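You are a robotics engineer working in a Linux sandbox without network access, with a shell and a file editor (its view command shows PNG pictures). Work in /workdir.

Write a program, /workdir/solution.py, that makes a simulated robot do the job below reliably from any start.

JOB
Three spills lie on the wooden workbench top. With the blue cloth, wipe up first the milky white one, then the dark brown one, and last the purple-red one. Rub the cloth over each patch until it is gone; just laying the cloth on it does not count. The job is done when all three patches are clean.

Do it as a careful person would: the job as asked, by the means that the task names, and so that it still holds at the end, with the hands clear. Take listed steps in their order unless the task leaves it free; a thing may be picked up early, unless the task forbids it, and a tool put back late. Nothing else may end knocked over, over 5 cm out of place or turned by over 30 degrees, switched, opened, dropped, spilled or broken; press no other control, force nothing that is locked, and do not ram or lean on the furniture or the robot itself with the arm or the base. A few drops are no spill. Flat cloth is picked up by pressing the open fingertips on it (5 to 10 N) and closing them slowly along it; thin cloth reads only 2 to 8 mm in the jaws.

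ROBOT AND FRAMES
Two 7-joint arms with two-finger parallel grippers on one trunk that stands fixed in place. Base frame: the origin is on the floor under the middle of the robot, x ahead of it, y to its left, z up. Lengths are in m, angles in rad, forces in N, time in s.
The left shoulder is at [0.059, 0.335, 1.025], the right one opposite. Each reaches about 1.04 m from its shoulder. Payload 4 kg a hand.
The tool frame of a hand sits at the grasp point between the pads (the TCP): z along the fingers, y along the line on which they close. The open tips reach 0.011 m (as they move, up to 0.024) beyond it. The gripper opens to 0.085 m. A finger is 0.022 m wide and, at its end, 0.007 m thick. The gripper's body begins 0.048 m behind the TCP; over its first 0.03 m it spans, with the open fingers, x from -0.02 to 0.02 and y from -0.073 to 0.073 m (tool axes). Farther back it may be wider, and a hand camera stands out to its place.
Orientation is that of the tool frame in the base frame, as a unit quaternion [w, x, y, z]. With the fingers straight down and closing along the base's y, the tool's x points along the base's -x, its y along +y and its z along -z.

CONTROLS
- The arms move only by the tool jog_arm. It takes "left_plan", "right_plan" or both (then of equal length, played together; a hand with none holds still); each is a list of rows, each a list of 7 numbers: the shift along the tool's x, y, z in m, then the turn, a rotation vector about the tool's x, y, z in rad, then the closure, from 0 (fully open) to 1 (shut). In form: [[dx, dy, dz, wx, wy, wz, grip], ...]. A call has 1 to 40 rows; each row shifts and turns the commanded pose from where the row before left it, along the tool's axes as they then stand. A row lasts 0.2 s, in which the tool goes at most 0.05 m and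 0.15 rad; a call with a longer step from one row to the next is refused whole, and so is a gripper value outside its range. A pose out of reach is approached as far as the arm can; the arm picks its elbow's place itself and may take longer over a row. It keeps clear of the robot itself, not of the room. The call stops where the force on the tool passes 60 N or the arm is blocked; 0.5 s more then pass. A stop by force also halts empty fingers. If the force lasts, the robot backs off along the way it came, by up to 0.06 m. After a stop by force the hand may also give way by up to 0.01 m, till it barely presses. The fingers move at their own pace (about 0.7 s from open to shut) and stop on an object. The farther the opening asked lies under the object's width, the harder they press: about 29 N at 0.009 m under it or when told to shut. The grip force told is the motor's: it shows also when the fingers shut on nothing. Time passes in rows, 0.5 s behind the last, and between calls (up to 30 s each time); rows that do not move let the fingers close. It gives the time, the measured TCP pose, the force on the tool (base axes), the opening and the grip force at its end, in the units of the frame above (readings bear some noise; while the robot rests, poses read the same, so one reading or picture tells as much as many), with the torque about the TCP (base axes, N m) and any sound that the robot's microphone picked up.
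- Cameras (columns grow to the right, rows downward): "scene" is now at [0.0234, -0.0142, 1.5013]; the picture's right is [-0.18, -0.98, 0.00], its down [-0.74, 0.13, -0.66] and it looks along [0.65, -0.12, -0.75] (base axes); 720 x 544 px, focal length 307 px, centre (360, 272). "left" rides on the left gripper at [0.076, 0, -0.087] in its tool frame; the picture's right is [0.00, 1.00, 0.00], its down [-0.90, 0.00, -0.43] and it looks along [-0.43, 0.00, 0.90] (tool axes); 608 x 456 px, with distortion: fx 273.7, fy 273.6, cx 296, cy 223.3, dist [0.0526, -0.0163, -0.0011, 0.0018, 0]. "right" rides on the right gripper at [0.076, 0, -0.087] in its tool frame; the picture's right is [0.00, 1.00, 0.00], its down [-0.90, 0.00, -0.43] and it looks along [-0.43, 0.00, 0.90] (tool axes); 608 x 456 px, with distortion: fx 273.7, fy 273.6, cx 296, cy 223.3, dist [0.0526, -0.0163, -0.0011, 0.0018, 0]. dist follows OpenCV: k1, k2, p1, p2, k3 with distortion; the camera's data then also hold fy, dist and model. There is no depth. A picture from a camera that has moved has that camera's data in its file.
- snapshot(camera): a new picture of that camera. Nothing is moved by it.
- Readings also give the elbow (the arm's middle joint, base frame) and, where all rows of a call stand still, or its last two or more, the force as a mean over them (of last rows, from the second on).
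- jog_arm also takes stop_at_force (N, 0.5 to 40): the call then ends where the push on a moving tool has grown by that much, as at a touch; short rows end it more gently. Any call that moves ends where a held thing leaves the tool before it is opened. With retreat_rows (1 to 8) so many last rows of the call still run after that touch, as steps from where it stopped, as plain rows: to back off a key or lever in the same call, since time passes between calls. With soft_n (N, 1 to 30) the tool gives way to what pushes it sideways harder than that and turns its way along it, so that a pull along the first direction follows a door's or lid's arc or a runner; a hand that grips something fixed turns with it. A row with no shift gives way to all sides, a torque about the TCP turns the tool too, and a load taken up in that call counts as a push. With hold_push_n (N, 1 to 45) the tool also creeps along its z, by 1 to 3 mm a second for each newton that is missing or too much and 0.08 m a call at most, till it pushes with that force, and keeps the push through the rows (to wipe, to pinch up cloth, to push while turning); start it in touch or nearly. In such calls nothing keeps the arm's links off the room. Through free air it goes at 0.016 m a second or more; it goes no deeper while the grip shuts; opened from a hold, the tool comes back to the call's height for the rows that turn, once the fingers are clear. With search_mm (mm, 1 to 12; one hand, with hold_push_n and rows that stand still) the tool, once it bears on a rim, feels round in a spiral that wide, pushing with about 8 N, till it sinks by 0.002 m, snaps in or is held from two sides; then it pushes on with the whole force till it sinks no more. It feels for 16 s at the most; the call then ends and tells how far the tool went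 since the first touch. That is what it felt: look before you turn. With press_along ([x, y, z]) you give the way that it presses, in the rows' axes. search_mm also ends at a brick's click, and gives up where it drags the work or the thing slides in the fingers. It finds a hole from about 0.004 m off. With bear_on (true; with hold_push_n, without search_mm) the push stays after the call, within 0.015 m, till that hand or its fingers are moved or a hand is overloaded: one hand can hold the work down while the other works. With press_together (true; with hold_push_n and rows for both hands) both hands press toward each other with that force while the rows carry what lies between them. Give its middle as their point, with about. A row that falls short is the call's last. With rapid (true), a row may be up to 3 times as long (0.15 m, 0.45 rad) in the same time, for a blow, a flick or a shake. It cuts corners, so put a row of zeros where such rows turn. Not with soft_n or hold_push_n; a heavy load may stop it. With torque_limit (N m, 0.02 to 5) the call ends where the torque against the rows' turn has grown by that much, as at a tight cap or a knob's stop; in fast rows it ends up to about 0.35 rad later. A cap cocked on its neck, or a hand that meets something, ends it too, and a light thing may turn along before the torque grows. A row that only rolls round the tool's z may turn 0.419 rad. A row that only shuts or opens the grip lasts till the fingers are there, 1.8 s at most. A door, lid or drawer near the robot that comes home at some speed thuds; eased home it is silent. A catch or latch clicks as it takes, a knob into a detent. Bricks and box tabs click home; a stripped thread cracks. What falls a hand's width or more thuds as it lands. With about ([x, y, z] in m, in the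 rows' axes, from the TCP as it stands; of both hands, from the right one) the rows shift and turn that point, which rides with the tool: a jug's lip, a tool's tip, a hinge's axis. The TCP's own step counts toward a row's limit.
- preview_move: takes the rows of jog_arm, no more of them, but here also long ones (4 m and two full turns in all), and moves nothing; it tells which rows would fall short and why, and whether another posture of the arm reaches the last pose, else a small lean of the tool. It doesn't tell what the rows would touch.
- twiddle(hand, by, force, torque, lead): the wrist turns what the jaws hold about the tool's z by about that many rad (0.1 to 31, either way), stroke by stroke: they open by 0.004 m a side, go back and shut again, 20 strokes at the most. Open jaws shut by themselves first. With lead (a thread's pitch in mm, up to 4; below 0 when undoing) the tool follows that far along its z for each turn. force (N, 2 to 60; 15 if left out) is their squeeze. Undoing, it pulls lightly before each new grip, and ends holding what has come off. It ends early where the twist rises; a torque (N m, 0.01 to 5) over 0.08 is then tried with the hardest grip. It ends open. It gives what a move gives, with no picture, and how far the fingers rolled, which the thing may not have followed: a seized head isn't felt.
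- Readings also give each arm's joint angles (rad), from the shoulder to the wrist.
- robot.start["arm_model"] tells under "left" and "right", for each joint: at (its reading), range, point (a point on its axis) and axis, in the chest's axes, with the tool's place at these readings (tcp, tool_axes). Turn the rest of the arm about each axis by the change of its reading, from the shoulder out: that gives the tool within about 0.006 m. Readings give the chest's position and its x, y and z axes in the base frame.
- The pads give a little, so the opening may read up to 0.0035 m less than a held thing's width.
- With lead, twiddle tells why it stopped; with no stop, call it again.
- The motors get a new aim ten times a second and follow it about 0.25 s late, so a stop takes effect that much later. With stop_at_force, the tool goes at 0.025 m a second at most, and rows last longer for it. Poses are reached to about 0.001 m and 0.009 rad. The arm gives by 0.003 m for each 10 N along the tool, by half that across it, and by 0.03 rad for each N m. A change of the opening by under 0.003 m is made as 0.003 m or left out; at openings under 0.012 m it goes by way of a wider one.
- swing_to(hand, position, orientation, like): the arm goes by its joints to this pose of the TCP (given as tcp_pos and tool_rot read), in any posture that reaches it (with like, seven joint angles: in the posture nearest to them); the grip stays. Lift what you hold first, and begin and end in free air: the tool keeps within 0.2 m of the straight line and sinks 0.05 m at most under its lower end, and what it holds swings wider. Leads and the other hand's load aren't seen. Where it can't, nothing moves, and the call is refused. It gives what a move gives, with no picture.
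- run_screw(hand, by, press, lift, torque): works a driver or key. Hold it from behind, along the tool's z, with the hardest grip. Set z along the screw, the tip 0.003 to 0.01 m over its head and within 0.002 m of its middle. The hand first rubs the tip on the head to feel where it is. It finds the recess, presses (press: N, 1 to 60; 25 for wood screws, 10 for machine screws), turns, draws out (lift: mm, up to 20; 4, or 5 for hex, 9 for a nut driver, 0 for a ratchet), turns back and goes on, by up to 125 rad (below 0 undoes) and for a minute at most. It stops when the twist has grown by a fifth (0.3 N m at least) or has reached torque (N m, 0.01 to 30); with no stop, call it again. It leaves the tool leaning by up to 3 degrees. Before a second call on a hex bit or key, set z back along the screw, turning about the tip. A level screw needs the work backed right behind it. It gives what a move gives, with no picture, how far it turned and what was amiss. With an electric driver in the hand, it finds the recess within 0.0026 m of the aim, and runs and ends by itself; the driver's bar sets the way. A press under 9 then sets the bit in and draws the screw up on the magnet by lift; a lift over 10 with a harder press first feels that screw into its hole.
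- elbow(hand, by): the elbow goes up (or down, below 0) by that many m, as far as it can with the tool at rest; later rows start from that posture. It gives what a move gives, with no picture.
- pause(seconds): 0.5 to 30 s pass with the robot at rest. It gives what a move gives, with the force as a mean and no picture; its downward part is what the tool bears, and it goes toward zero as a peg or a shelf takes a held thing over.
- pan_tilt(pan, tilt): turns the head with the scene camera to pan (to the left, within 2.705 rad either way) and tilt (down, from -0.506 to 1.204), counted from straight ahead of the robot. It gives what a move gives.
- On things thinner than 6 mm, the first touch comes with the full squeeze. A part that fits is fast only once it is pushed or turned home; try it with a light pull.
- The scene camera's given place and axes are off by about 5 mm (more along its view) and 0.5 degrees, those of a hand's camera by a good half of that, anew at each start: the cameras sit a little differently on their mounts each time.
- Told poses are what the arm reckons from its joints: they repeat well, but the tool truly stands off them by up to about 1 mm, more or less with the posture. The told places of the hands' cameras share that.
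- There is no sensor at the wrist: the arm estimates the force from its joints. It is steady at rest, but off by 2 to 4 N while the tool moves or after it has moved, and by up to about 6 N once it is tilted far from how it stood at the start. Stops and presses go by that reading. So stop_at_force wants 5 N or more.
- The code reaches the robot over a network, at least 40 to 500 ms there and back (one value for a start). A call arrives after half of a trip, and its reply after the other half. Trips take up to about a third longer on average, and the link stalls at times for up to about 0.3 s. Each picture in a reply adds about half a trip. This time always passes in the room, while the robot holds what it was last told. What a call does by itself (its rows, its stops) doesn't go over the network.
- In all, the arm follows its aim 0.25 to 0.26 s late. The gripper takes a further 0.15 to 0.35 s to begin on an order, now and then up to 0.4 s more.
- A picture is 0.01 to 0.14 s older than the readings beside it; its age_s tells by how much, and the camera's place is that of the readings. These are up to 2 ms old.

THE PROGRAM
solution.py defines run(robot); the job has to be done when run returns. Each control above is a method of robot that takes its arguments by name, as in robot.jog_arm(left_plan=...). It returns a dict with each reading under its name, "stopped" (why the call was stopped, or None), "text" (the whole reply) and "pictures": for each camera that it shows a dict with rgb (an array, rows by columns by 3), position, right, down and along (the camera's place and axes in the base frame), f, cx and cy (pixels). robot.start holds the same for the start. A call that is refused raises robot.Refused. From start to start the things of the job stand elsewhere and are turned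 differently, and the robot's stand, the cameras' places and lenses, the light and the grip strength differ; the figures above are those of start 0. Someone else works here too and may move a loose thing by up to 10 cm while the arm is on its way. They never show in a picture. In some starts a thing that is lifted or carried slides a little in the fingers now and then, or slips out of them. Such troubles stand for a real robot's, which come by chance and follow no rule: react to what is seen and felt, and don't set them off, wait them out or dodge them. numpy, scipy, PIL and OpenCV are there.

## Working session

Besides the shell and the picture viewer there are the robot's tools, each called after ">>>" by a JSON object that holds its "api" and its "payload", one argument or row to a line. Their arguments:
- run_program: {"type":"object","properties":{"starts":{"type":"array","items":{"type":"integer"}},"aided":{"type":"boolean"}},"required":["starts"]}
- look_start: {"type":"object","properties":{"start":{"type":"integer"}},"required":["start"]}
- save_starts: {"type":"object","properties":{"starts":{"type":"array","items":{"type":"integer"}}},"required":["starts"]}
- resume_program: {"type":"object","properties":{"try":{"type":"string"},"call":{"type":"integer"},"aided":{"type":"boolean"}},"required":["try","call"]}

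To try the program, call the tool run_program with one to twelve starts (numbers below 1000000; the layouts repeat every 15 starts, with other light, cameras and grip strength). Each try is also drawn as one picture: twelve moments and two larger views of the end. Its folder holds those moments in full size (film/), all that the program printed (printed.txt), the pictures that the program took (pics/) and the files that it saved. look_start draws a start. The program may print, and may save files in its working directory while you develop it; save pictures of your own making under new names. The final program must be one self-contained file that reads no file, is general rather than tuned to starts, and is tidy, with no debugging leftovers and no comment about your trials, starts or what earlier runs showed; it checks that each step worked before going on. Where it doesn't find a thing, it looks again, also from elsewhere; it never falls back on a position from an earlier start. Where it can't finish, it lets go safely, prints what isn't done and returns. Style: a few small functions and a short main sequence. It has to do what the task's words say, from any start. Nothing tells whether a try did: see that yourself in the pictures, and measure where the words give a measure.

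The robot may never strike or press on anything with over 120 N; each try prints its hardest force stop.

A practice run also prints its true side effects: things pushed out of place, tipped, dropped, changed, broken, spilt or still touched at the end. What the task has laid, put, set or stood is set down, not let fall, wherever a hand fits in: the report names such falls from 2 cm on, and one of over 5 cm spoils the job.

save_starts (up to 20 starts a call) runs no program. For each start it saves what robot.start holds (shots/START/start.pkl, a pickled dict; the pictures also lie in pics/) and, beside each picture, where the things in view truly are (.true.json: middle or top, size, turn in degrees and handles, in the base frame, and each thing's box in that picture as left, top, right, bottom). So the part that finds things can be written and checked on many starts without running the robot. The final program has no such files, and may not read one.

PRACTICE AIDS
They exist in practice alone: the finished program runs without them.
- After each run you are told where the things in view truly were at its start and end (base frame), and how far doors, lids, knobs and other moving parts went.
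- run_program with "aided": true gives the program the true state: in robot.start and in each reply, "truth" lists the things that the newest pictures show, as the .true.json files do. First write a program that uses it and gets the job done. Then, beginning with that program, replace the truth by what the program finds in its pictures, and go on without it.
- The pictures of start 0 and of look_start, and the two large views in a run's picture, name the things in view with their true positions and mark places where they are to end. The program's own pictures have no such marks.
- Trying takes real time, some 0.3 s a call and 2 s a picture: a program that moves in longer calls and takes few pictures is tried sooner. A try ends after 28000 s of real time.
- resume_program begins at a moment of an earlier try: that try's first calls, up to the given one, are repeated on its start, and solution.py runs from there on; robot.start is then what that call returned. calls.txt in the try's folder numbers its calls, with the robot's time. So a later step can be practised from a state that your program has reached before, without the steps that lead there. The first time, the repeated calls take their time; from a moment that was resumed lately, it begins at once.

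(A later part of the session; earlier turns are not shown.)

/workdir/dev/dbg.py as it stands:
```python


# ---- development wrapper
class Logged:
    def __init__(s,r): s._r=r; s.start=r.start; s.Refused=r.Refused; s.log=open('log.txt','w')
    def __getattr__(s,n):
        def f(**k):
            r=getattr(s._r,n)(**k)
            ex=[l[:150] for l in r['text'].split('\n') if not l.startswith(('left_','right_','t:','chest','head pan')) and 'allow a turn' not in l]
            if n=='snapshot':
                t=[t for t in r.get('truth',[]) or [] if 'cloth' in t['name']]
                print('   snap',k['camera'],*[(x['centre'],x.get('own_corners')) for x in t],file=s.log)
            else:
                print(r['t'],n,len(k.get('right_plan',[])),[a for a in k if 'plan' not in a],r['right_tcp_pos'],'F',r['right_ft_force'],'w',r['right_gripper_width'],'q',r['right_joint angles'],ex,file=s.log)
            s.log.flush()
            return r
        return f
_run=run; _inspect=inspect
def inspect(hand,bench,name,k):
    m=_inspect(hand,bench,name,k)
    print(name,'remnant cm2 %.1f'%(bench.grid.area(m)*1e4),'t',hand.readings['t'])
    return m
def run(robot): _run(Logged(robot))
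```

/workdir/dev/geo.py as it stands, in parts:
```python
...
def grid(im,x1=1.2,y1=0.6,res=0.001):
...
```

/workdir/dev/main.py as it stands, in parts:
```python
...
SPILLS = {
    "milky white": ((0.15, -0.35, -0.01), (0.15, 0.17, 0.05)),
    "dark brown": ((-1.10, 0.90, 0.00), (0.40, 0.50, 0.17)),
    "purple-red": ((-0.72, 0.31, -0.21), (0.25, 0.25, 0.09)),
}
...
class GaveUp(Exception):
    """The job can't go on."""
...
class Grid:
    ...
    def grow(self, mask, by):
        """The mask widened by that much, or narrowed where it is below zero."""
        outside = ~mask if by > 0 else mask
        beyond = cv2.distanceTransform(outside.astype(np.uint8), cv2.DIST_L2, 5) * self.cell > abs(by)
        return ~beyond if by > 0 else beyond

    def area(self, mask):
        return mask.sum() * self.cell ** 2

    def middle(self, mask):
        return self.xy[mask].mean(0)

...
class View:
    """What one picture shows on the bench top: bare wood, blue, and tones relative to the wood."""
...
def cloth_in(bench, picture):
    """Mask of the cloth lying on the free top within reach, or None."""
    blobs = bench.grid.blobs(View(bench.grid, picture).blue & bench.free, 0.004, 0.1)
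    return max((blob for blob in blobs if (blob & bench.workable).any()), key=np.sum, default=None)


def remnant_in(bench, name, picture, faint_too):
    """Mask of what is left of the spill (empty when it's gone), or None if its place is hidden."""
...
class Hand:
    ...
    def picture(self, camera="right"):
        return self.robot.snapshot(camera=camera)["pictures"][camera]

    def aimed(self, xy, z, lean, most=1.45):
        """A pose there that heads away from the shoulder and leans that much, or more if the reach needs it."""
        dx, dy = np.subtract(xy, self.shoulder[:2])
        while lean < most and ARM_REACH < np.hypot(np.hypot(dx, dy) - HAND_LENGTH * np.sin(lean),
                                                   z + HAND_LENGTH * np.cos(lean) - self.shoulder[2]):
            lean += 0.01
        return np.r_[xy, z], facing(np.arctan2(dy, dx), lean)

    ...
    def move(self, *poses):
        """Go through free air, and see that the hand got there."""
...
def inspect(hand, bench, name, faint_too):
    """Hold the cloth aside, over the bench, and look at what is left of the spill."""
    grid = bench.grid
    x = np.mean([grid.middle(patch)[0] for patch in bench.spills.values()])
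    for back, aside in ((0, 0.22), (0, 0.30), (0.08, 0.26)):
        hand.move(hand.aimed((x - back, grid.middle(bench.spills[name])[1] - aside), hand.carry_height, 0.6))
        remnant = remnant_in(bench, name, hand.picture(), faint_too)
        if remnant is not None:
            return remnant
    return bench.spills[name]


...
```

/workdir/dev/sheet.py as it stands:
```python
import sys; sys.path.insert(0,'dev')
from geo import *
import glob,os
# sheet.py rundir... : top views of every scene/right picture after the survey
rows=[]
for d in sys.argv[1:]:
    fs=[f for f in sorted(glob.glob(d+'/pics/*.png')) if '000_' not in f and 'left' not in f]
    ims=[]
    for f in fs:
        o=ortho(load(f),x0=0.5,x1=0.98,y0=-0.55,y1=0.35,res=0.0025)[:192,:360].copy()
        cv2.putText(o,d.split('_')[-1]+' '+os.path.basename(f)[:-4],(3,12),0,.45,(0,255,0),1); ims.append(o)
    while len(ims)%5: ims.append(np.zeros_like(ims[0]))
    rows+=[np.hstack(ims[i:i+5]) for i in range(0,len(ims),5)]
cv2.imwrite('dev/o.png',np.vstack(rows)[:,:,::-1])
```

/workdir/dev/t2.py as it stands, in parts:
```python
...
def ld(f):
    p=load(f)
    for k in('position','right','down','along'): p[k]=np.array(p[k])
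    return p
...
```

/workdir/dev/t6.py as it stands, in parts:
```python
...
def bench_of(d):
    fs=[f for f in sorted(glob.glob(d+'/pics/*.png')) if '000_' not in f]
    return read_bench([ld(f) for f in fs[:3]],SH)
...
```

>>> {"api": "run_program", "payload": {
  "starts": [0,7,9,3],
  "aided": true
}}

```text
start 0: the program ran to its end; ended at 200 s after 86 calls; force stops 0; side effects: none; picture: runs/010_start0/film.png
truly, at the start (base frame, m): microfibre cloth middle [0.792, -0.372, 0.883], its own corners [[0.669, -0.246, 0.883], [0.665, -0.485, 0.883], [0.906, -0.492, 0.883], [0.911, -0.253, 0.883]], 100% lying open
truly, at the end (base frame, m): microfibre cloth middle [0.789, -0.37, 0.904], its own corners [[0.758, -0.349, 0.882], [0.773, -0.398, 0.883], [0.776, -0.402, 0.883], [0.828, -0.348, 0.883]], 23% lying open; sanding block middle [0.828, -0.59, 0.895], turned -20.0 degrees; vice screw bar middle [0.558, 0.67, 0.926], turned to -0.0 degrees (shut 0.0, open 200.0); vice jaw middle [0.633, 0.67, 0.95], slid to -0.0 (shut 0.0, open 0.08); sponge middle [1.0, -0.48, 0.896]; kitchen scale tare button middle [1.002, -0.225, 0.899], slid to -0.0 (shut 0.0, open 0.002); right workbench drawer middle [0.858, -0.272, 0.741], slid to 0.0 (shut 0.0, open 0.385); measuring jug middle [1.128, -0.39, 0.952], turned -60.0 degrees
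truly, parts that move: vice screw bar turns from 0 (shut) to 200 (open) degrees: -0 at the start, -0 to -0 on the way, -0 at the end; vice jaw slides from 0 (shut) to 80 (open) mm: -0 at the start, -0 to -0 on the way, -0 at the end; kitchen scale tare button slides from 0 (shut) to 2 (open) mm: -0 at the start, -0 to -0 on the way, -0 at the end; right workbench drawer slides from 0 (shut) to 385 (open) mm: 0 at the start, 0 to 0 on the way, 0 at the end; small spray bottle trigger turns from 0 (shut) to 20 (open) degrees: -0 at the start, -0 to -0 on the way, -0 at the end; bucket handle turns from 93 (shut) to -93 (open) degrees: 93 at the start, 93 to 93 on the way, 93 at the end; second tool chest drawer slides from 0 (shut) to 215 (open) mm: 0 at the start, 0 to 0 on the way, 0 at the end; top tool chest drawer slides from 0 (shut) to 215 (open) mm: 0 at the start, 0 to 0 on the way, 0 at the end
dropped at [0.8145, 0.1749, 1.108] 0.0
The cloth slipped out; picking it up again.
milky white remnant cm2 0.0 t 75.7
milky white remnant cm2 0.0 t 98.7
The milky white spill is gone.
dark brown remnant cm2 0.0 t 121.8
dark brown remnant cm2 0.0 t 144.6
The dark brown spill is gone.
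purple-red remnant cm2 0.0 t 166.6
purple-red remnant cm2 0.0 t 189.9
The purple-red spill is gone.

start 7: the program ran to its end; ended at 239 s after 88 calls; force stops 0; side effects: none; picture: runs/010_start7/film.png
truly, at the start (base frame, m): microfibre cloth middle [0.692, -0.322, 0.883], its own corners [[0.569, -0.196, 0.883], [0.565, -0.435, 0.883], [0.806, -0.442, 0.883], [0.811, -0.203, 0.883]], 100% lying open
truly, at the end (base frame, m): microfibre cloth middle [0.688, -0.314, 0.903], its own corners [[0.666, -0.332, 0.889], [0.671, -0.328, 0.883], [0.757, -0.349, 0.883], [0.725, -0.317, 0.882]], 24% lying open; sanding block middle [0.728, -0.54, 0.895], turned -20.0 degrees; vice jaw middle [0.533, 0.72, 0.95], slid to -0.0 (shut 0.0, open 0.08); vice screw bar middle [0.458, 0.72, 0.926], turned to -0.0 degrees (shut 0.0, open 200.0); kitchen scale tare button middle [0.928, -0.195, 0.899], slid to -0.0 (shut 0.0, open 0.002); sponge middle [0.926, -0.45, 0.896]; right workbench drawer middle [0.758, -0.222, 0.741], slid to 0.0 (shut 0.0, open 0.385)
truly, parts that move: vice jaw slides from 0 (shut) to 80 (open) mm: -0 at the start, -0 to -0 on the way, -0 at the end; vice screw bar turns from 0 (shut) to 200 (open) degrees: -0 at the start, -0 to -0 on the way, -0 at the end; right workbench drawer slides from 0 (shut) to 385 (open) mm: 0 at the start, 0 to 0 on the way, 0 at the end; kitchen scale tare button slides from 0 (shut) to 2 (open) mm: -0 at the start, -0 to -0 on the way, -0 at the end; small spray bottle trigger turns from 0 (shut) to 20 (open) degrees: -0 at the start, -0 to -0 on the way, -0 at the end; bucket handle turns from 93 (shut) to -93 (open) degrees: 93 at the start, 93 to 93 on the way, 93 at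 the end; second tool chest drawer slides from 0 (shut) to 215 (open) mm: 0 at the start, 0 to 0 on the way, 0 at the end; top tool chest drawer slides from 0 (shut) to 215 (open) mm: 0 at the start, 0 to 0 on the way, 0 at the end
dropped at [0.7024, -0.0492, 1.111] 0.0
The cloth slipped out; picking it up again.
milky white remnant cm2 0.0 t 92.7
milky white remnant cm2 0.0 t 120.5
The milky white spill is gone.
dark brown remnant cm2 0.0 t 146.7
dark brown remnant cm2 0.0 t 174.8
The dark brown spill is gone.
purple-red remnant cm2 0.0 t 199.0
purple-red remnant cm2 0.0 t 224.8
The purple-red spill is gone.

start 9: the program ran to its end; ended at 227 s after 96 calls; force stops 0; side effects: none; picture: runs/010_start9/film.png
truly, at the start (base frame, m): microfibre cloth middle [0.792, -0.422, 0.883], its own corners [[0.669, -0.296, 0.883], [0.665, -0.535, 0.883], [0.906, -0.542, 0.883], [0.911, -0.303, 0.883]], 100% lying open
truly, at the end (base frame, m): microfibre cloth middle [0.793, -0.414, 0.9], its own corners [[0.808, -0.387, 0.883], [0.777, -0.412, 0.903], [0.892, -0.397, 0.883], [0.838, -0.373, 0.889]], 25% lying open; vice screw bar middle [0.558, 0.62, 0.926], turned to -0.0 degrees (shut 0.0, open 200.0); sanding block middle [0.828, -0.64, 0.895], turned -20.0 degrees; vice jaw middle [0.633, 0.62, 0.95], slid to -0.0 (shut 0.0, open 0.08); sponge middle [1.0, -0.508, 0.896]; kitchen scale tare button middle [1.002, -0.253, 0.899], slid to -0.0 (shut 0.0, open 0.002); right workbench drawer middle [0.858, -0.322, 0.741], slid to 0.0 (shut 0.0, open 0.385); measuring jug middle [1.128, -0.418, 0.952], turned -60.0 degrees
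truly, parts that move: vice screw bar turns from 0 (shut) to 200 (open) degrees: -0 at the start, -0 to -0 on the way, -0 at the end; vice jaw slides from 0 (shut) to 80 (open) mm: -0 at the start, -0 to -0 on the way, -0 at the end; kitchen scale tare button slides from 0 (shut) to 2 (open) mm: -0 at the start, -0 to -0 on the way, -0 at the end; right workbench drawer slides from 0 (shut) to 385 (open) mm: 0 at the start, 0 to 0 on the way, 0 at the end; small spray bottle trigger turns from 0 (shut) to 20 (open) degrees: -0 at the start, -0 to -0 on the way, -0 at the end; bucket handle turns from 93 (shut) to -93 (open) degrees: 93 at the start, 93 to 93 on the way, 93 at the end; bottom tool chest drawer slides from 0 (shut) to 215 (open) mm: 0 at the start, 0 to 0 on the way, 0 at the end; third tool chest drawer slides from 0 (shut) to 215 (open) mm: 0 at the start, 0 to 0 on the way, 0 at the end
dropped at [0.7632, 0.1519, 0.9747] 0.0
The cloth slipped out; picking it up again.
milky white remnant cm2 0.0 t 89.9
milky white remnant cm2 0.0 t 113.2
The milky white spill is gone.
dark brown remnant cm2 0.0 t 139.2
dark brown remnant cm2 0.0 t 166.7
The dark brown spill is gone.
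purple-red remnant cm2 0.0 t 190.6
purple-red remnant cm2 0.0 t 214.8
The purple-red spill is gone.

start 3: the program ran to its end; ended at 216 s after 85 calls; force stops 0; side effects: none; picture: runs/010_start3/film.png
truly, at the start (base frame, m): microfibre cloth middle [0.692, -0.422, 0.883], its own corners [[0.569, -0.296, 0.883], [0.565, -0.535, 0.883], [0.806, -0.542, 0.883], [0.811, -0.303, 0.883]], 100% lying open
truly, at the end (base frame, m): microfibre cloth middle [0.694, -0.428, 0.899], its own corners [[0.679, -0.388, 0.883], [0.671, -0.389, 0.883], [0.756, -0.472, 0.886], [0.717, -0.404, 0.883]], 27% lying open; vice jaw middle [0.533, 0.62, 0.95], slid to -0.0 (shut 0.0, open 0.08); vice screw bar middle [0.458, 0.62, 0.926], turned to -0.0 degrees (shut 0.0, open 200.0); sanding block middle [0.728, -0.64, 0.895], turned -20.0 degrees; kitchen scale tare button middle [0.902, -0.345, 0.899], slid to -0.0 (shut 0.0, open 0.002); sponge middle [0.9, -0.6, 0.896]; right workbench drawer middle [0.758, -0.322, 0.741], slid to 0.0 (shut 0.0, open 0.385)
truly, parts that move: vice jaw slides from 0 (shut) to 80 (open) mm: -0 at the start, -0 to -0 on the way, -0 at the end; vice screw bar turns from 0 (shut) to 200 (open) degrees: -0 at the start, -0 to -0 on the way, -0 at the end; kitchen scale tare button slides from 0 (shut) to 2 (open) mm: -0 at the start, -0 to -0 on the way, -0 at the end; right workbench drawer slides from 0 (shut) to 385 (open) mm: 0 at the start, 0 to 0 on the way, 0 at the end; bucket handle turns from 93 (shut) to -93 (open) degrees: 93 at the start, 93 to 93 on the way, 93 at the end; small spray bottle trigger turns from 0 (shut) to 20 (open) degrees: -0 at the start, -0 to -0 on the way, -0 at the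 end; bottom tool chest drawer slides from 0 (shut) to 215 (open) mm: 0 at the start, 0 to 0 on the way, 0 at the end; third tool chest drawer slides from 0 (shut) to 215 (open) mm: 0 at the start, 0 to 0 on the way, 0 at the end
milky white remnant cm2 0.0 t 54.5
milky white remnant cm2 0.0 t 78.5
The milky white spill is gone.
dropped at [0.6386, 0.0154, 1.1111] 0.0
The cloth slipped out; picking it up again.
dark brown remnant cm2 0.0 t 128.3
dark brown remnant cm2 0.0 t 152.0
The dark brown spill is gone.
purple-red remnant cm2 0.0 t 176.5
purple-red remnant cm2 0.0 t 201.9
The purple-red spill is gone.
```

```bash
cd /workdir && python dev/sheet.py runs/010_start7 runs/010_start0 && cut -c1-150 runs/010_start7/log.txt | sed -n 13,36p
```

```text
33.1 jog_arm 6 [] [0.6976, -0.3189, 1.1095] F [0.7, 1.0, 0.0] w 0.0073 q [0.117, 0.621, 0.25, 0.824, -0.169, 1.447, 0.089] []
35.3 jog_arm 6 [] [0.7026, -0.0492, 1.1106] F [1.1, -0.8, 2.6] w 0.0073 q [0.459, 0.511, 0.12, 1.161, -0.147, 0.848, -0.003] []
39.1 jog_arm 8 [] [0.7024, -0.0492, 1.111] F [0.5, -1.3, 3.0] w 0.0 q [0.457, 0.51, 0.119, 1.162, -0.148, 0.846, 0.0] []
40.2 jog_arm 1 [] [0.7024, -0.0492, 1.111] F [0.4, -1.3, 3.1] w 0.0 q [0.457, 0.51, 0.119, 1.162, -0.148, 0.846, 0.0] []
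43.8 jog_arm 8 [] [0.5801, -0.3602, 1.1301] F [1.7, 1.9, 0.4] w 0.0851 q [-0.583, 0.218, -0.089, 1.724, -0.972, 1.049, 1.648] []
   snap scene ([0.709, -0.031, 0.898], [[0.64, -0.061, 0.885], [0.663, -0.108, 0.883], [0.8, 0.035, 0.883], [0.695, 0.012, 0.883]])
   snap right ([0.709, -0.031, 0.898], [[0.64, -0.061, 0.885], [0.663, -0.108, 0.883], [0.8, 0.035, 0.883], [0.695, 0.012, 0.883]])
   snap left ([0.709, -0.031, 0.898], [[0.64, -0.061, 0.885], [0.663, -0.108, 0.883], [0.8, 0.035, 0.883], [0.695, 0.012, 0.883]])
49.2 jog_arm 8 [] [0.6502, -0.0346, 1.1158] F [-0.5, 0.8, 1.6] w 0.0851 q [0.616, 0.529, 0.305, 1.037, -0.208, 1.15, 0.129] []
   snap right ([0.709, -0.031, 0.898], [[0.64, -0.061, 0.885], [0.663, -0.108, 0.883], [0.8, 0.035, 0.883], [0.695, 0.012, 0.883]])
52.6 jog_arm 5 [] [0.7177, -0.0246, 0.9323] F [0.5, 2.0, 3.1] w 0.0851 q [0.527, 0.691, 0.166, 1.492, -0.403, 0.284, 0.351] []
55.7 jog_arm 14 ['stop_at_force'] [0.7184, -0.0248, 0.9028] F [-0.2, 1.0, 5.1] w 0.0851 q [0.487, 0.733, 0.105, 1.524, -0.41, 0.197, 0.377] ["stopped 
63.0 jog_arm 18 ['hold_push_n', 'press_along'] [0.7186, -0.0238, 0.912] F [-0.2, 1.5, 6.9] w 0.0125 q [0.501, 0.721, 0.12, 1.518, -0.408, 0.213, 0.365
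65.5 jog_arm 7 [] [0.7195, -0.0232, 1.18] F [-1.1, 2.5, 3.4] w 0.0119 q [0.59, 0.539, 0.328, 0.949, -0.255, 0.977, 0.138] []
69.7 jog_arm 16 [] [0.7599, 0.2794, 0.9425] F [0.6, 3.3, 2.2] w 0.0116 q [0.747, 1.094, 0.106, 0.812, -0.291, 0.265, 0.225] []
72.7 jog_arm 16 ['stop_at_force'] [0.7607, 0.2807, 0.916] F [1.4, 3.4, 4.8] w 0.0119 q [0.747, 1.127, 0.096, 0.829, -0.29, 0.211, 0.223] ["stopped in 
73.8 jog_arm 1 [] [0.76, 0.2801, 0.9159] F [2.7, 4.3, 4.8] w 0.0119 q [0.747, 1.124, 0.096, 0.834, -0.29, 0.206, 0.225] []
82.8 jog_arm 40 ['hold_push_n', 'press_along'] [0.7623, 0.2261, 0.9118] F [-5.9, 2.3, 11.1] w 0.0119 q [0.604, 1.051, -0.098, 1.035, -0.199, 0.073, 0.
84.7 jog_arm 5 ['hold_push_n', 'press_along'] [0.6842, 0.2216, 0.912] F [5.7, 2.3, 9.8] w 0.0116 q [0.707, 0.915, -0.037, 1.36, -0.25, -0.136, 0.272] 
87.2 jog_arm 7 [] [0.6839, 0.2258, 1.1734] F [1.5, 2.7, 2.5] w 0.0116 q [0.81, 0.679, 0.197, 0.92, -0.241, 0.578, 0.143] []
88.5 jog_arm 2 [] [0.6836, 0.2261, 1.1855] F [-0.3, 2.7, 2.5] w 0.0116 q [0.806, 0.679, 0.197, 0.88, -0.241, 0.62, 0.134] []
90.7 jog_arm 5 [] [0.6937, 0.024, 1.1828] F [0.4, 1.3, 3.7] w 0.0116 q [0.599, 0.621, 0.251, 0.726, -0.204, 1.21, 0.096] []
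   snap right ([0.693, 0.024, 1.152], [[0.678, 0.014, 1.08], [0.678, 0.012, 1.062], [0.754, 0.05, 1.095], [0.733, 0.044, 1.102]])
92.7 jog_arm 2 [] [0.6938, -0.0556, 1.1839] F [-0.5, -0.3, 2.9] w 0.0116 q [0.548, 0.515, 0.305, 0.909, -0.223, 1.143, 0.124] []
```

View /workdir/dev/o.png

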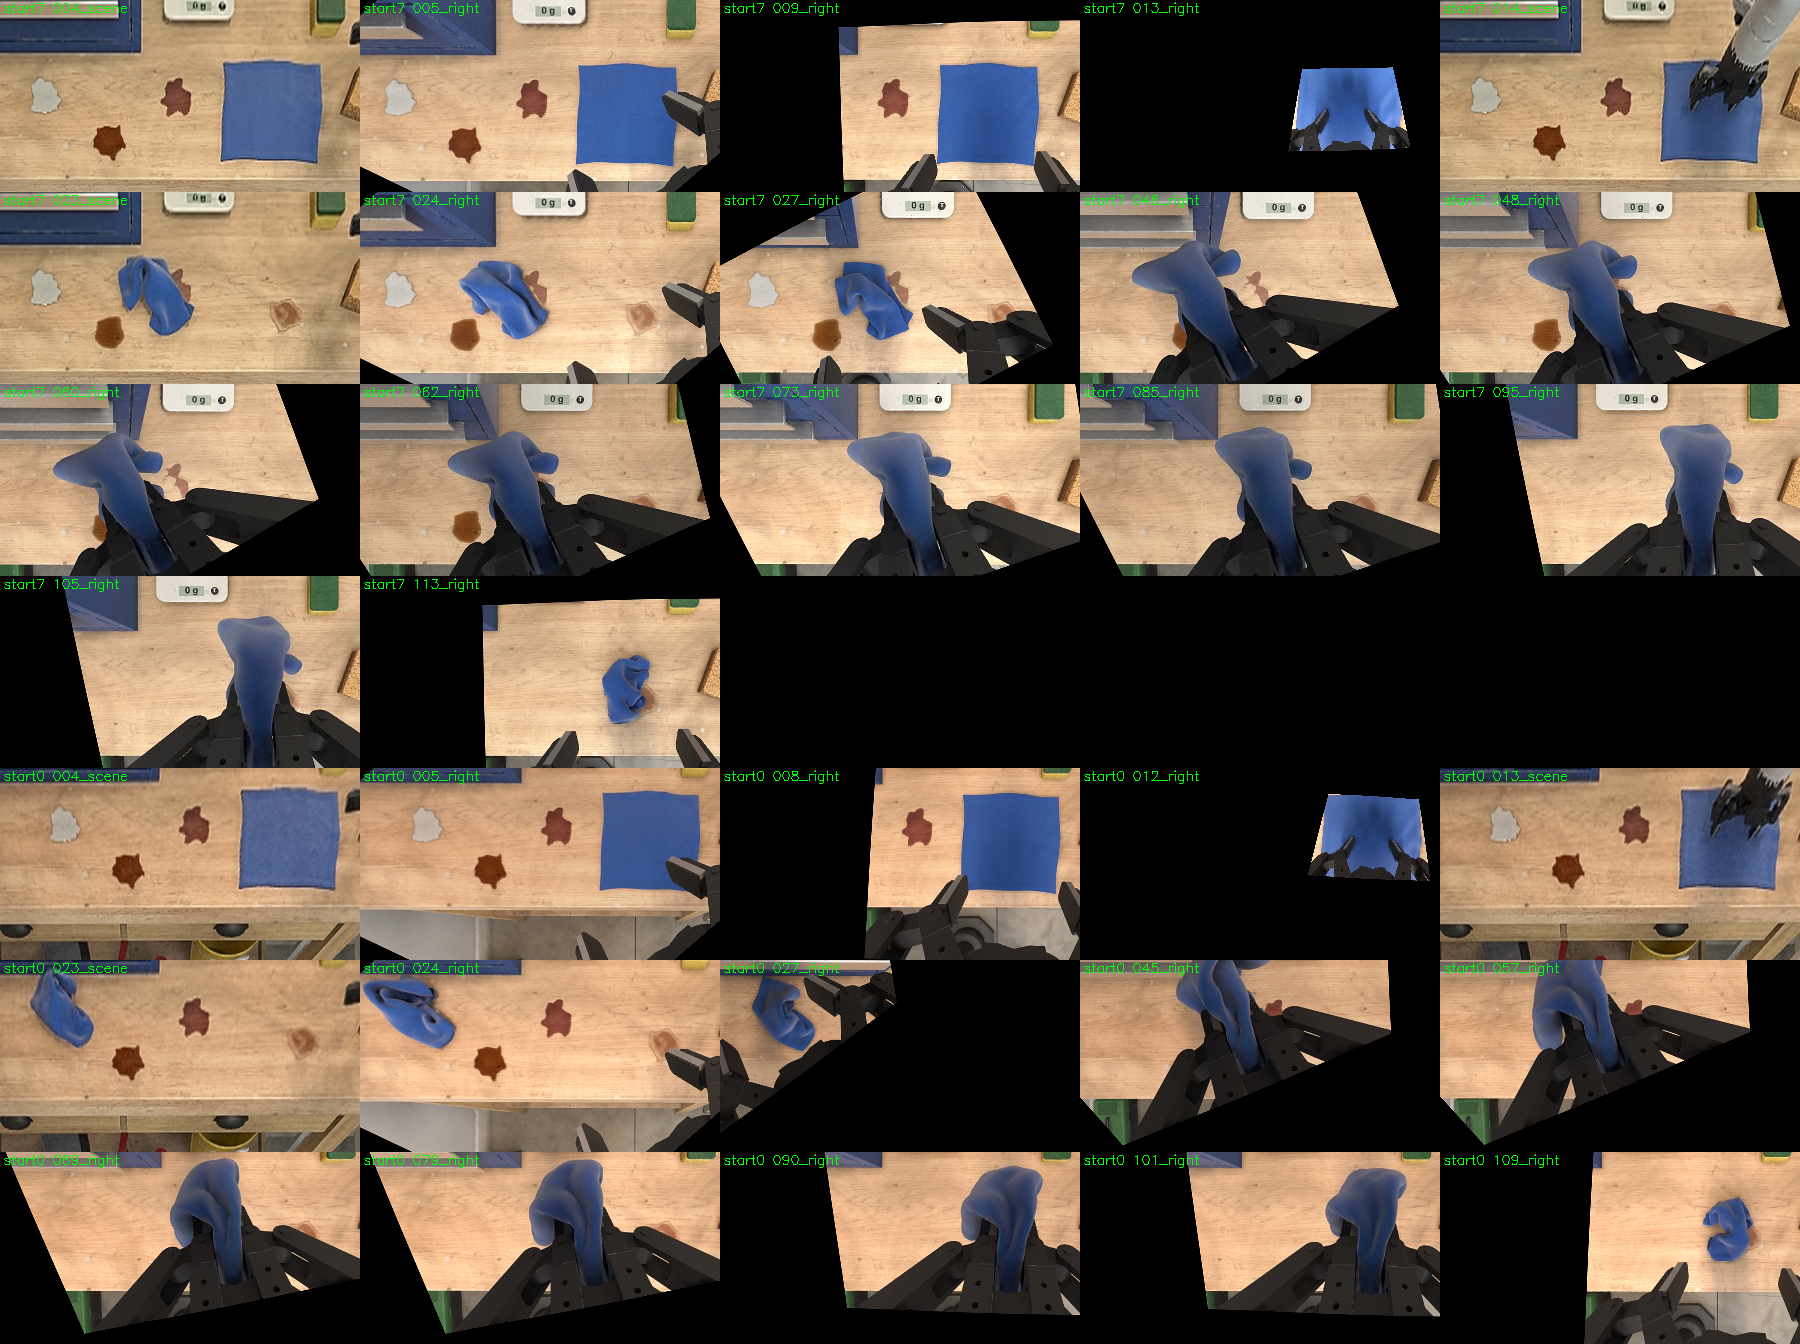

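```bash
cd /workdir && python - <<'E'
s=open('dev/main.py').read()
def rep(a,b):
    global s
    assert s.count(a)==1,(s.count(a),a)
    s=s.replace(a,b)
rep('''    for back, aside in ((0, 0.22), (0, 0.30), (0.08, 0.26)):
        hand.move(hand.aimed((x - back, grid.middle(bench.spills[name])[1] - aside), hand.carry_height, 0.6))
        remnant = remnant_in(bench, name, hand.picture(), faint_too)
''','''    for aside, camera in ((0.22, "right"), (0.30, "right"), (0.30, "left")):
        hand.move(hand.aimed((x, grid.middle(bench.spills[name])[1] - aside), hand.carry_height, 0.6))
        remnant = remnant_in(bench, name, hand.picture(camera), faint_too)
''')
open('dev/main.py','w').write(s)
E
cat > dev/t10.py <<'E'
import sys; sys.path.insert(0,'dev')
from t6 import *
for d in sorted(glob.glob('runs/00[89]_*')+glob.glob('runs/010_*')):
    b=bench_of(d); g=b.grid
    fs=[f for f in sorted(glob.glob(d+'/pics/*.png')) if '000_' not in f]
    k=[i for i,f in enumerate(fs) if 'scene' in f][1]
    cl=cloth_in(b,ld(fs[k-2]))
    out=[round(g.area(View(g,ld(f)).wood&g.grow(cl,-0.025))*1e4,1) for f in fs[k-1:k+1]]
    left=[[None if (m:=remnant_in(b,n,ld(f),True)) is None else round(g.area(m)*1e4) for n in SPILLS] for f in fs if 'left' in f]
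    print(d,'spread %.2f'%(g.area(cl)/g.area(b.cloth)),out,left)
E
python dev/t10.py
cat > dev/exp3.py <<'E'

# ---- experiment: wrong beliefs about the cloth, and giving up
_survey=survey; _look=look_down_on; _rub=rub
MODE=None; looks=[0]
def survey(hand):
    b=_survey(hand)
    if MODE=='survey': b.cloth=np.roll(b.cloth,(-35,-35),(0,1))
    if MODE=='lean': b.cloth=b.grid.grow(b.cloth,0.03)
    return b
def look_down_on(hand,b,spot):
    m=_look(hand,b,spot); looks[0]+=1
    if MODE=='hover' and looks[0]<=2: m=np.roll(m,(-25,0),(0,1))
    print('look',np.round(spot,3),None if m is None else np.round(b.grid.middle(m),3))
    return m
def rub(hand,b,patch,waiting):
    print('holding',hand.readings['right_gripper_width'],hand.readings['right_tcp_pos'])
    if MODE=='lean':
        _rub(hand,b,patch,waiting)
        hand.move(hand.aimed((0.69,b.grid.middle(patch)[1]-0.3),hand.carry_height,0.6))
        print('left sees',[None if (m:=remnant_in(b,n,hand.picture('left'),True)) is None else round(b.grid.area(m)*1e4) for n in SPILLS])
    raise GaveUp('experiment over')
_run3=run
def run(robot):
    global MODE
    MODE={0.4397:'survey',0.4388:'lean',0.4271:'hover'}[round(robot.start['right_tcp_pos'][0],4)]
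    print(MODE); _run3(robot)
E
cat dev/main.py dev/dbg.py dev/exp3.py > solution.py && python -c "import solution"
```

```text
runs/008_start0 spread 0.96 [np.float64(0.0), np.float64(0.0)] [[58, 58, 66]]
runs/008_start29 spread 1.00 [np.float64(0.0), np.float64(0.0)] [[55, 50, 59]]
runs/008_start33 spread 0.97 [np.float64(0.0), np.float64(0.0)] [[60, 53, 64]]
runs/008_start7 spread 0.92 [np.float64(0.0), np.float64(0.0)] [[54, 48, 56]]
runs/009_start0 spread 0.96 [np.float64(0.0), np.float64(0.0)] [[58, 58, 66]]
runs/009_start7 spread 0.92 [np.float64(0.0), np.float64(0.0)] [[54, 48, 56]]
runs/009_start9 spread 0.97 [np.float64(0.0), np.float64(0.0)] [[59, 53, 63]]
runs/010_start0 spread 0.96 [np.float64(0.0), np.float64(0.0)] [[58, 58, 66], [None, 58, 66]]
runs/010_start3 spread 0.96 [np.float64(0.0), np.float64(0.0)] [[58, 58, 67], [None, None, 60]]
runs/010_start7 spread 0.92 [np.float64(0.0), np.float64(0.0)] [[54, 48, 55], [53, 46, None]]
runs/010_start9 spread 0.97 [np.float64(0.0), np.float64(0.0)] [[59, 54, 64], [None, 52, 64]]
```

>>> {"api": "run_program", "payload": {
  "starts": [0,7,9],
  "aided": true
}}

```text
start 0: the program ran to its end; ended at 38 s after 23 calls; force stops 0; side effects: rag was laid on the spill, not wiped over it; picture: runs/011_start0/film.png
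truly, at the start (base frame, m): microfibre cloth middle [0.792, -0.372, 0.883], its own corners [[0.669, -0.246, 0.883], [0.665, -0.485, 0.883], [0.906, -0.492, 0.883], [0.911, -0.253, 0.883]], 100% lying open
truly, at the end (base frame, m): microfibre cloth middle [0.799, -0.375, 0.897], its own corners [[0.757, -0.34, 0.882], [0.759, -0.42, 0.882], [0.867, -0.418, 0.886], [0.833, -0.347, 0.883]], 38% lying open; sanding block middle [0.828, -0.59, 0.895], turned -20.0 degrees; vice screw bar middle [0.558, 0.67, 0.926], turned to -0.0 degrees (shut 0.0, open 200.0); vice jaw middle [0.633, 0.67, 0.95], slid to -0.0 (shut 0.0, open 0.08); sponge middle [1.0, -0.48, 0.896]; kitchen scale tare button middle [1.002, -0.225, 0.899], slid to -0.0 (shut 0.0, open 0.002); right workbench drawer middle [0.858, -0.272, 0.741], slid to 0.0 (shut 0.0, open 0.385); measuring jug middle [1.128, -0.39, 0.952], turned -60.0 degrees
truly, parts that move: vice screw bar turns from 0 (shut) to 200 (open) degrees: -0 at the start, -0 to -0 on the way, -0 at the end; vice jaw slides from 0 (shut) to 80 (open) mm: -0 at the start, -0 to -0 on the way, -0 at the end; kitchen scale tare button slides from 0 (shut) to 2 (open) mm: -0 at the start, -0 to -0 on the way, -0 at the end; right workbench drawer slides from 0 (shut) to 385 (open) mm: 0 at the start, 0 to 0 on the way, 0 at the end; small spray bottle trigger turns from 0 (shut) to 20 (open) degrees: -0 at the start, -0 to -0 on the way, -0 at the end; bucket handle turns from 93 (shut) to -93 (open) degrees: 93 at the start, 93 to 93 on the way, 93 at the end
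survey
look [ 0.734 -0.446] [ 0.796 -0.374]
look [ 0.796 -0.376] [ 0.795 -0.376]
holding 0.0068 [0.7973, -0.3737, 1.1032]
look [ 0.796 -0.376] [ 0.808 -0.385]
Stopped: experiment over. Not done: the milky white spill, the dark brown spill, the purple-red spill

start 7: the program ran to its end; ended at 81 s after 29 calls; force stops 0; side effects: rag was laid on the spill, not wiped over it; picture: runs/011_start7/film.png
truly, at the start (base frame, m): microfibre cloth middle [0.692, -0.322, 0.883], its own corners [[0.569, -0.196, 0.883], [0.565, -0.435, 0.883], [0.806, -0.442, 0.883], [0.811, -0.203, 0.883]], 100% lying open
truly, at the end (base frame, m): microfibre cloth middle [0.7, -0.348, 0.899], its own corners [[0.665, -0.316, 0.884], [0.665, -0.338, 0.883], [0.771, -0.369, 0.884], [0.727, -0.327, 0.886]], 29% lying open; sanding block middle [0.728, -0.54, 0.895], turned -20.0 degrees; vice jaw middle [0.533, 0.72, 0.95], slid to -0.0 (shut 0.0, open 0.08); vice screw bar middle [0.458, 0.72, 0.926], turned to -0.0 degrees (shut 0.0, open 200.0); kitchen scale tare button middle [0.928, -0.195, 0.899], slid to -0.0 (shut 0.0, open 0.002); sponge middle [0.926, -0.45, 0.896]; right workbench drawer middle [0.758, -0.222, 0.741], slid to 0.0 (shut 0.0, open 0.385)
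truly, parts that move: vice jaw slides from 0 (shut) to 80 (open) mm: -0 at the start, -0 to -0 on the way, -0 at the end; vice screw bar turns from 0 (shut) to 200 (open) degrees: -0 at the start, -0 to -0 on the way, -0 at the end; right workbench drawer slides from 0 (shut) to 385 (open) mm: 0 at the start, 0 to 0 on the way, 0 at the end; kitchen scale tare button slides from 0 (shut) to 2 (open) mm: -0 at the start, -0 to -0 on the way, -0 at the end; small spray bottle trigger turns from 0 (shut) to 20 (open) degrees: -0 at the start, -0 to -0 on the way, -0 at the end; bucket handle turns from 93 (shut) to -93 (open) degrees: 93 at the start, 93 to 93 on the way, 93 at the end; bottom tool chest drawer slides from 0 (shut) to 215 (open) mm: 0 at the start, 0 to 0 on the way, 0 at the end; third tool chest drawer slides from 0 (shut) to 215 (open) mm: 0 at the start, 0 to 0 on the way, 0 at the end
lean
look [ 0.696 -0.318] [ 0.696 -0.319]
holding 0.0073 [0.6968, -0.3167, 1.18]
left sees [0, 46, 60]
look [ 0.696 -0.32 ] [ 0.712 -0.344]
Stopped: experiment over. Not done: the milky white spill, the dark brown spill, the purple-red spill

start 9: the program ran to its end; ended at 59 s after 34 calls; force stops 0; side effects: rag was laid on the spill, not wiped over it; picture: runs/011_start9/film.png
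truly, at the start (base frame, m): microfibre cloth middle [0.792, -0.422, 0.883], its own corners [[0.669, -0.296, 0.883], [0.665, -0.535, 0.883], [0.906, -0.542, 0.883], [0.911, -0.303, 0.883]], 100% lying open
truly, at the end (base frame, m): microfibre cloth middle [0.798, -0.409, 0.898], its own corners [[0.783, -0.366, 0.884], [0.757, -0.457, 0.883], [0.883, -0.483, 0.883], [0.815, -0.383, 0.883]], 39% lying open; vice screw bar middle [0.558, 0.62, 0.926], turned to -0.0 degrees (shut 0.0, open 200.0); sanding block middle [0.828, -0.64, 0.895], turned -20.0 degrees; vice jaw middle [0.633, 0.62, 0.95], slid to -0.0 (shut 0.0, open 0.08); sponge middle [1.0, -0.508, 0.896]; kitchen scale tare button middle [1.002, -0.253, 0.899], slid to -0.0 (shut 0.0, open 0.002); right workbench drawer middle [0.858, -0.322, 0.741], slid to 0.0 (shut 0.0, open 0.385); measuring jug middle [1.128, -0.418, 0.952], turned -60.0 degrees
truly, parts that move: vice screw bar turns from 0 (shut) to 200 (open) degrees: -0 at the start, -0 to -0 on the way, -0 at the end; vice jaw slides from 0 (shut) to 80 (open) mm: -0 at the start, -0 to -0 on the way, -0 at the end; kitchen scale tare button slides from 0 (shut) to 2 (open) mm: -0 at the start, -0 to -0 on the way, -0 at the end; right workbench drawer slides from 0 (shut) to 385 (open) mm: 0 at the start, 0 to 0 on the way, 0 at the end; bucket handle turns from 93 (shut) to -93 (open) degrees: 93 at the start, 93 to 93 on the way, 93 at the end; small spray bottle trigger turns from 0 (shut) to 20 (open) degrees: -0 at the start, -0 to -0 on the way, -0 at the end
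hover
look [ 0.802 -0.426] [ 0.744 -0.422]
look [ 0.744 -0.422] [ 0.745 -0.422]
look [ 0.806 -0.426] [ 0.794 -0.422]
holding 0.0084 [0.7982, -0.4221, 1.1045]
look [ 0.796 -0.422] [ 0.802 -0.416]
Stopped: experiment over. Not done: the milky white spill, the dark brown spill, the purple-red spill
```

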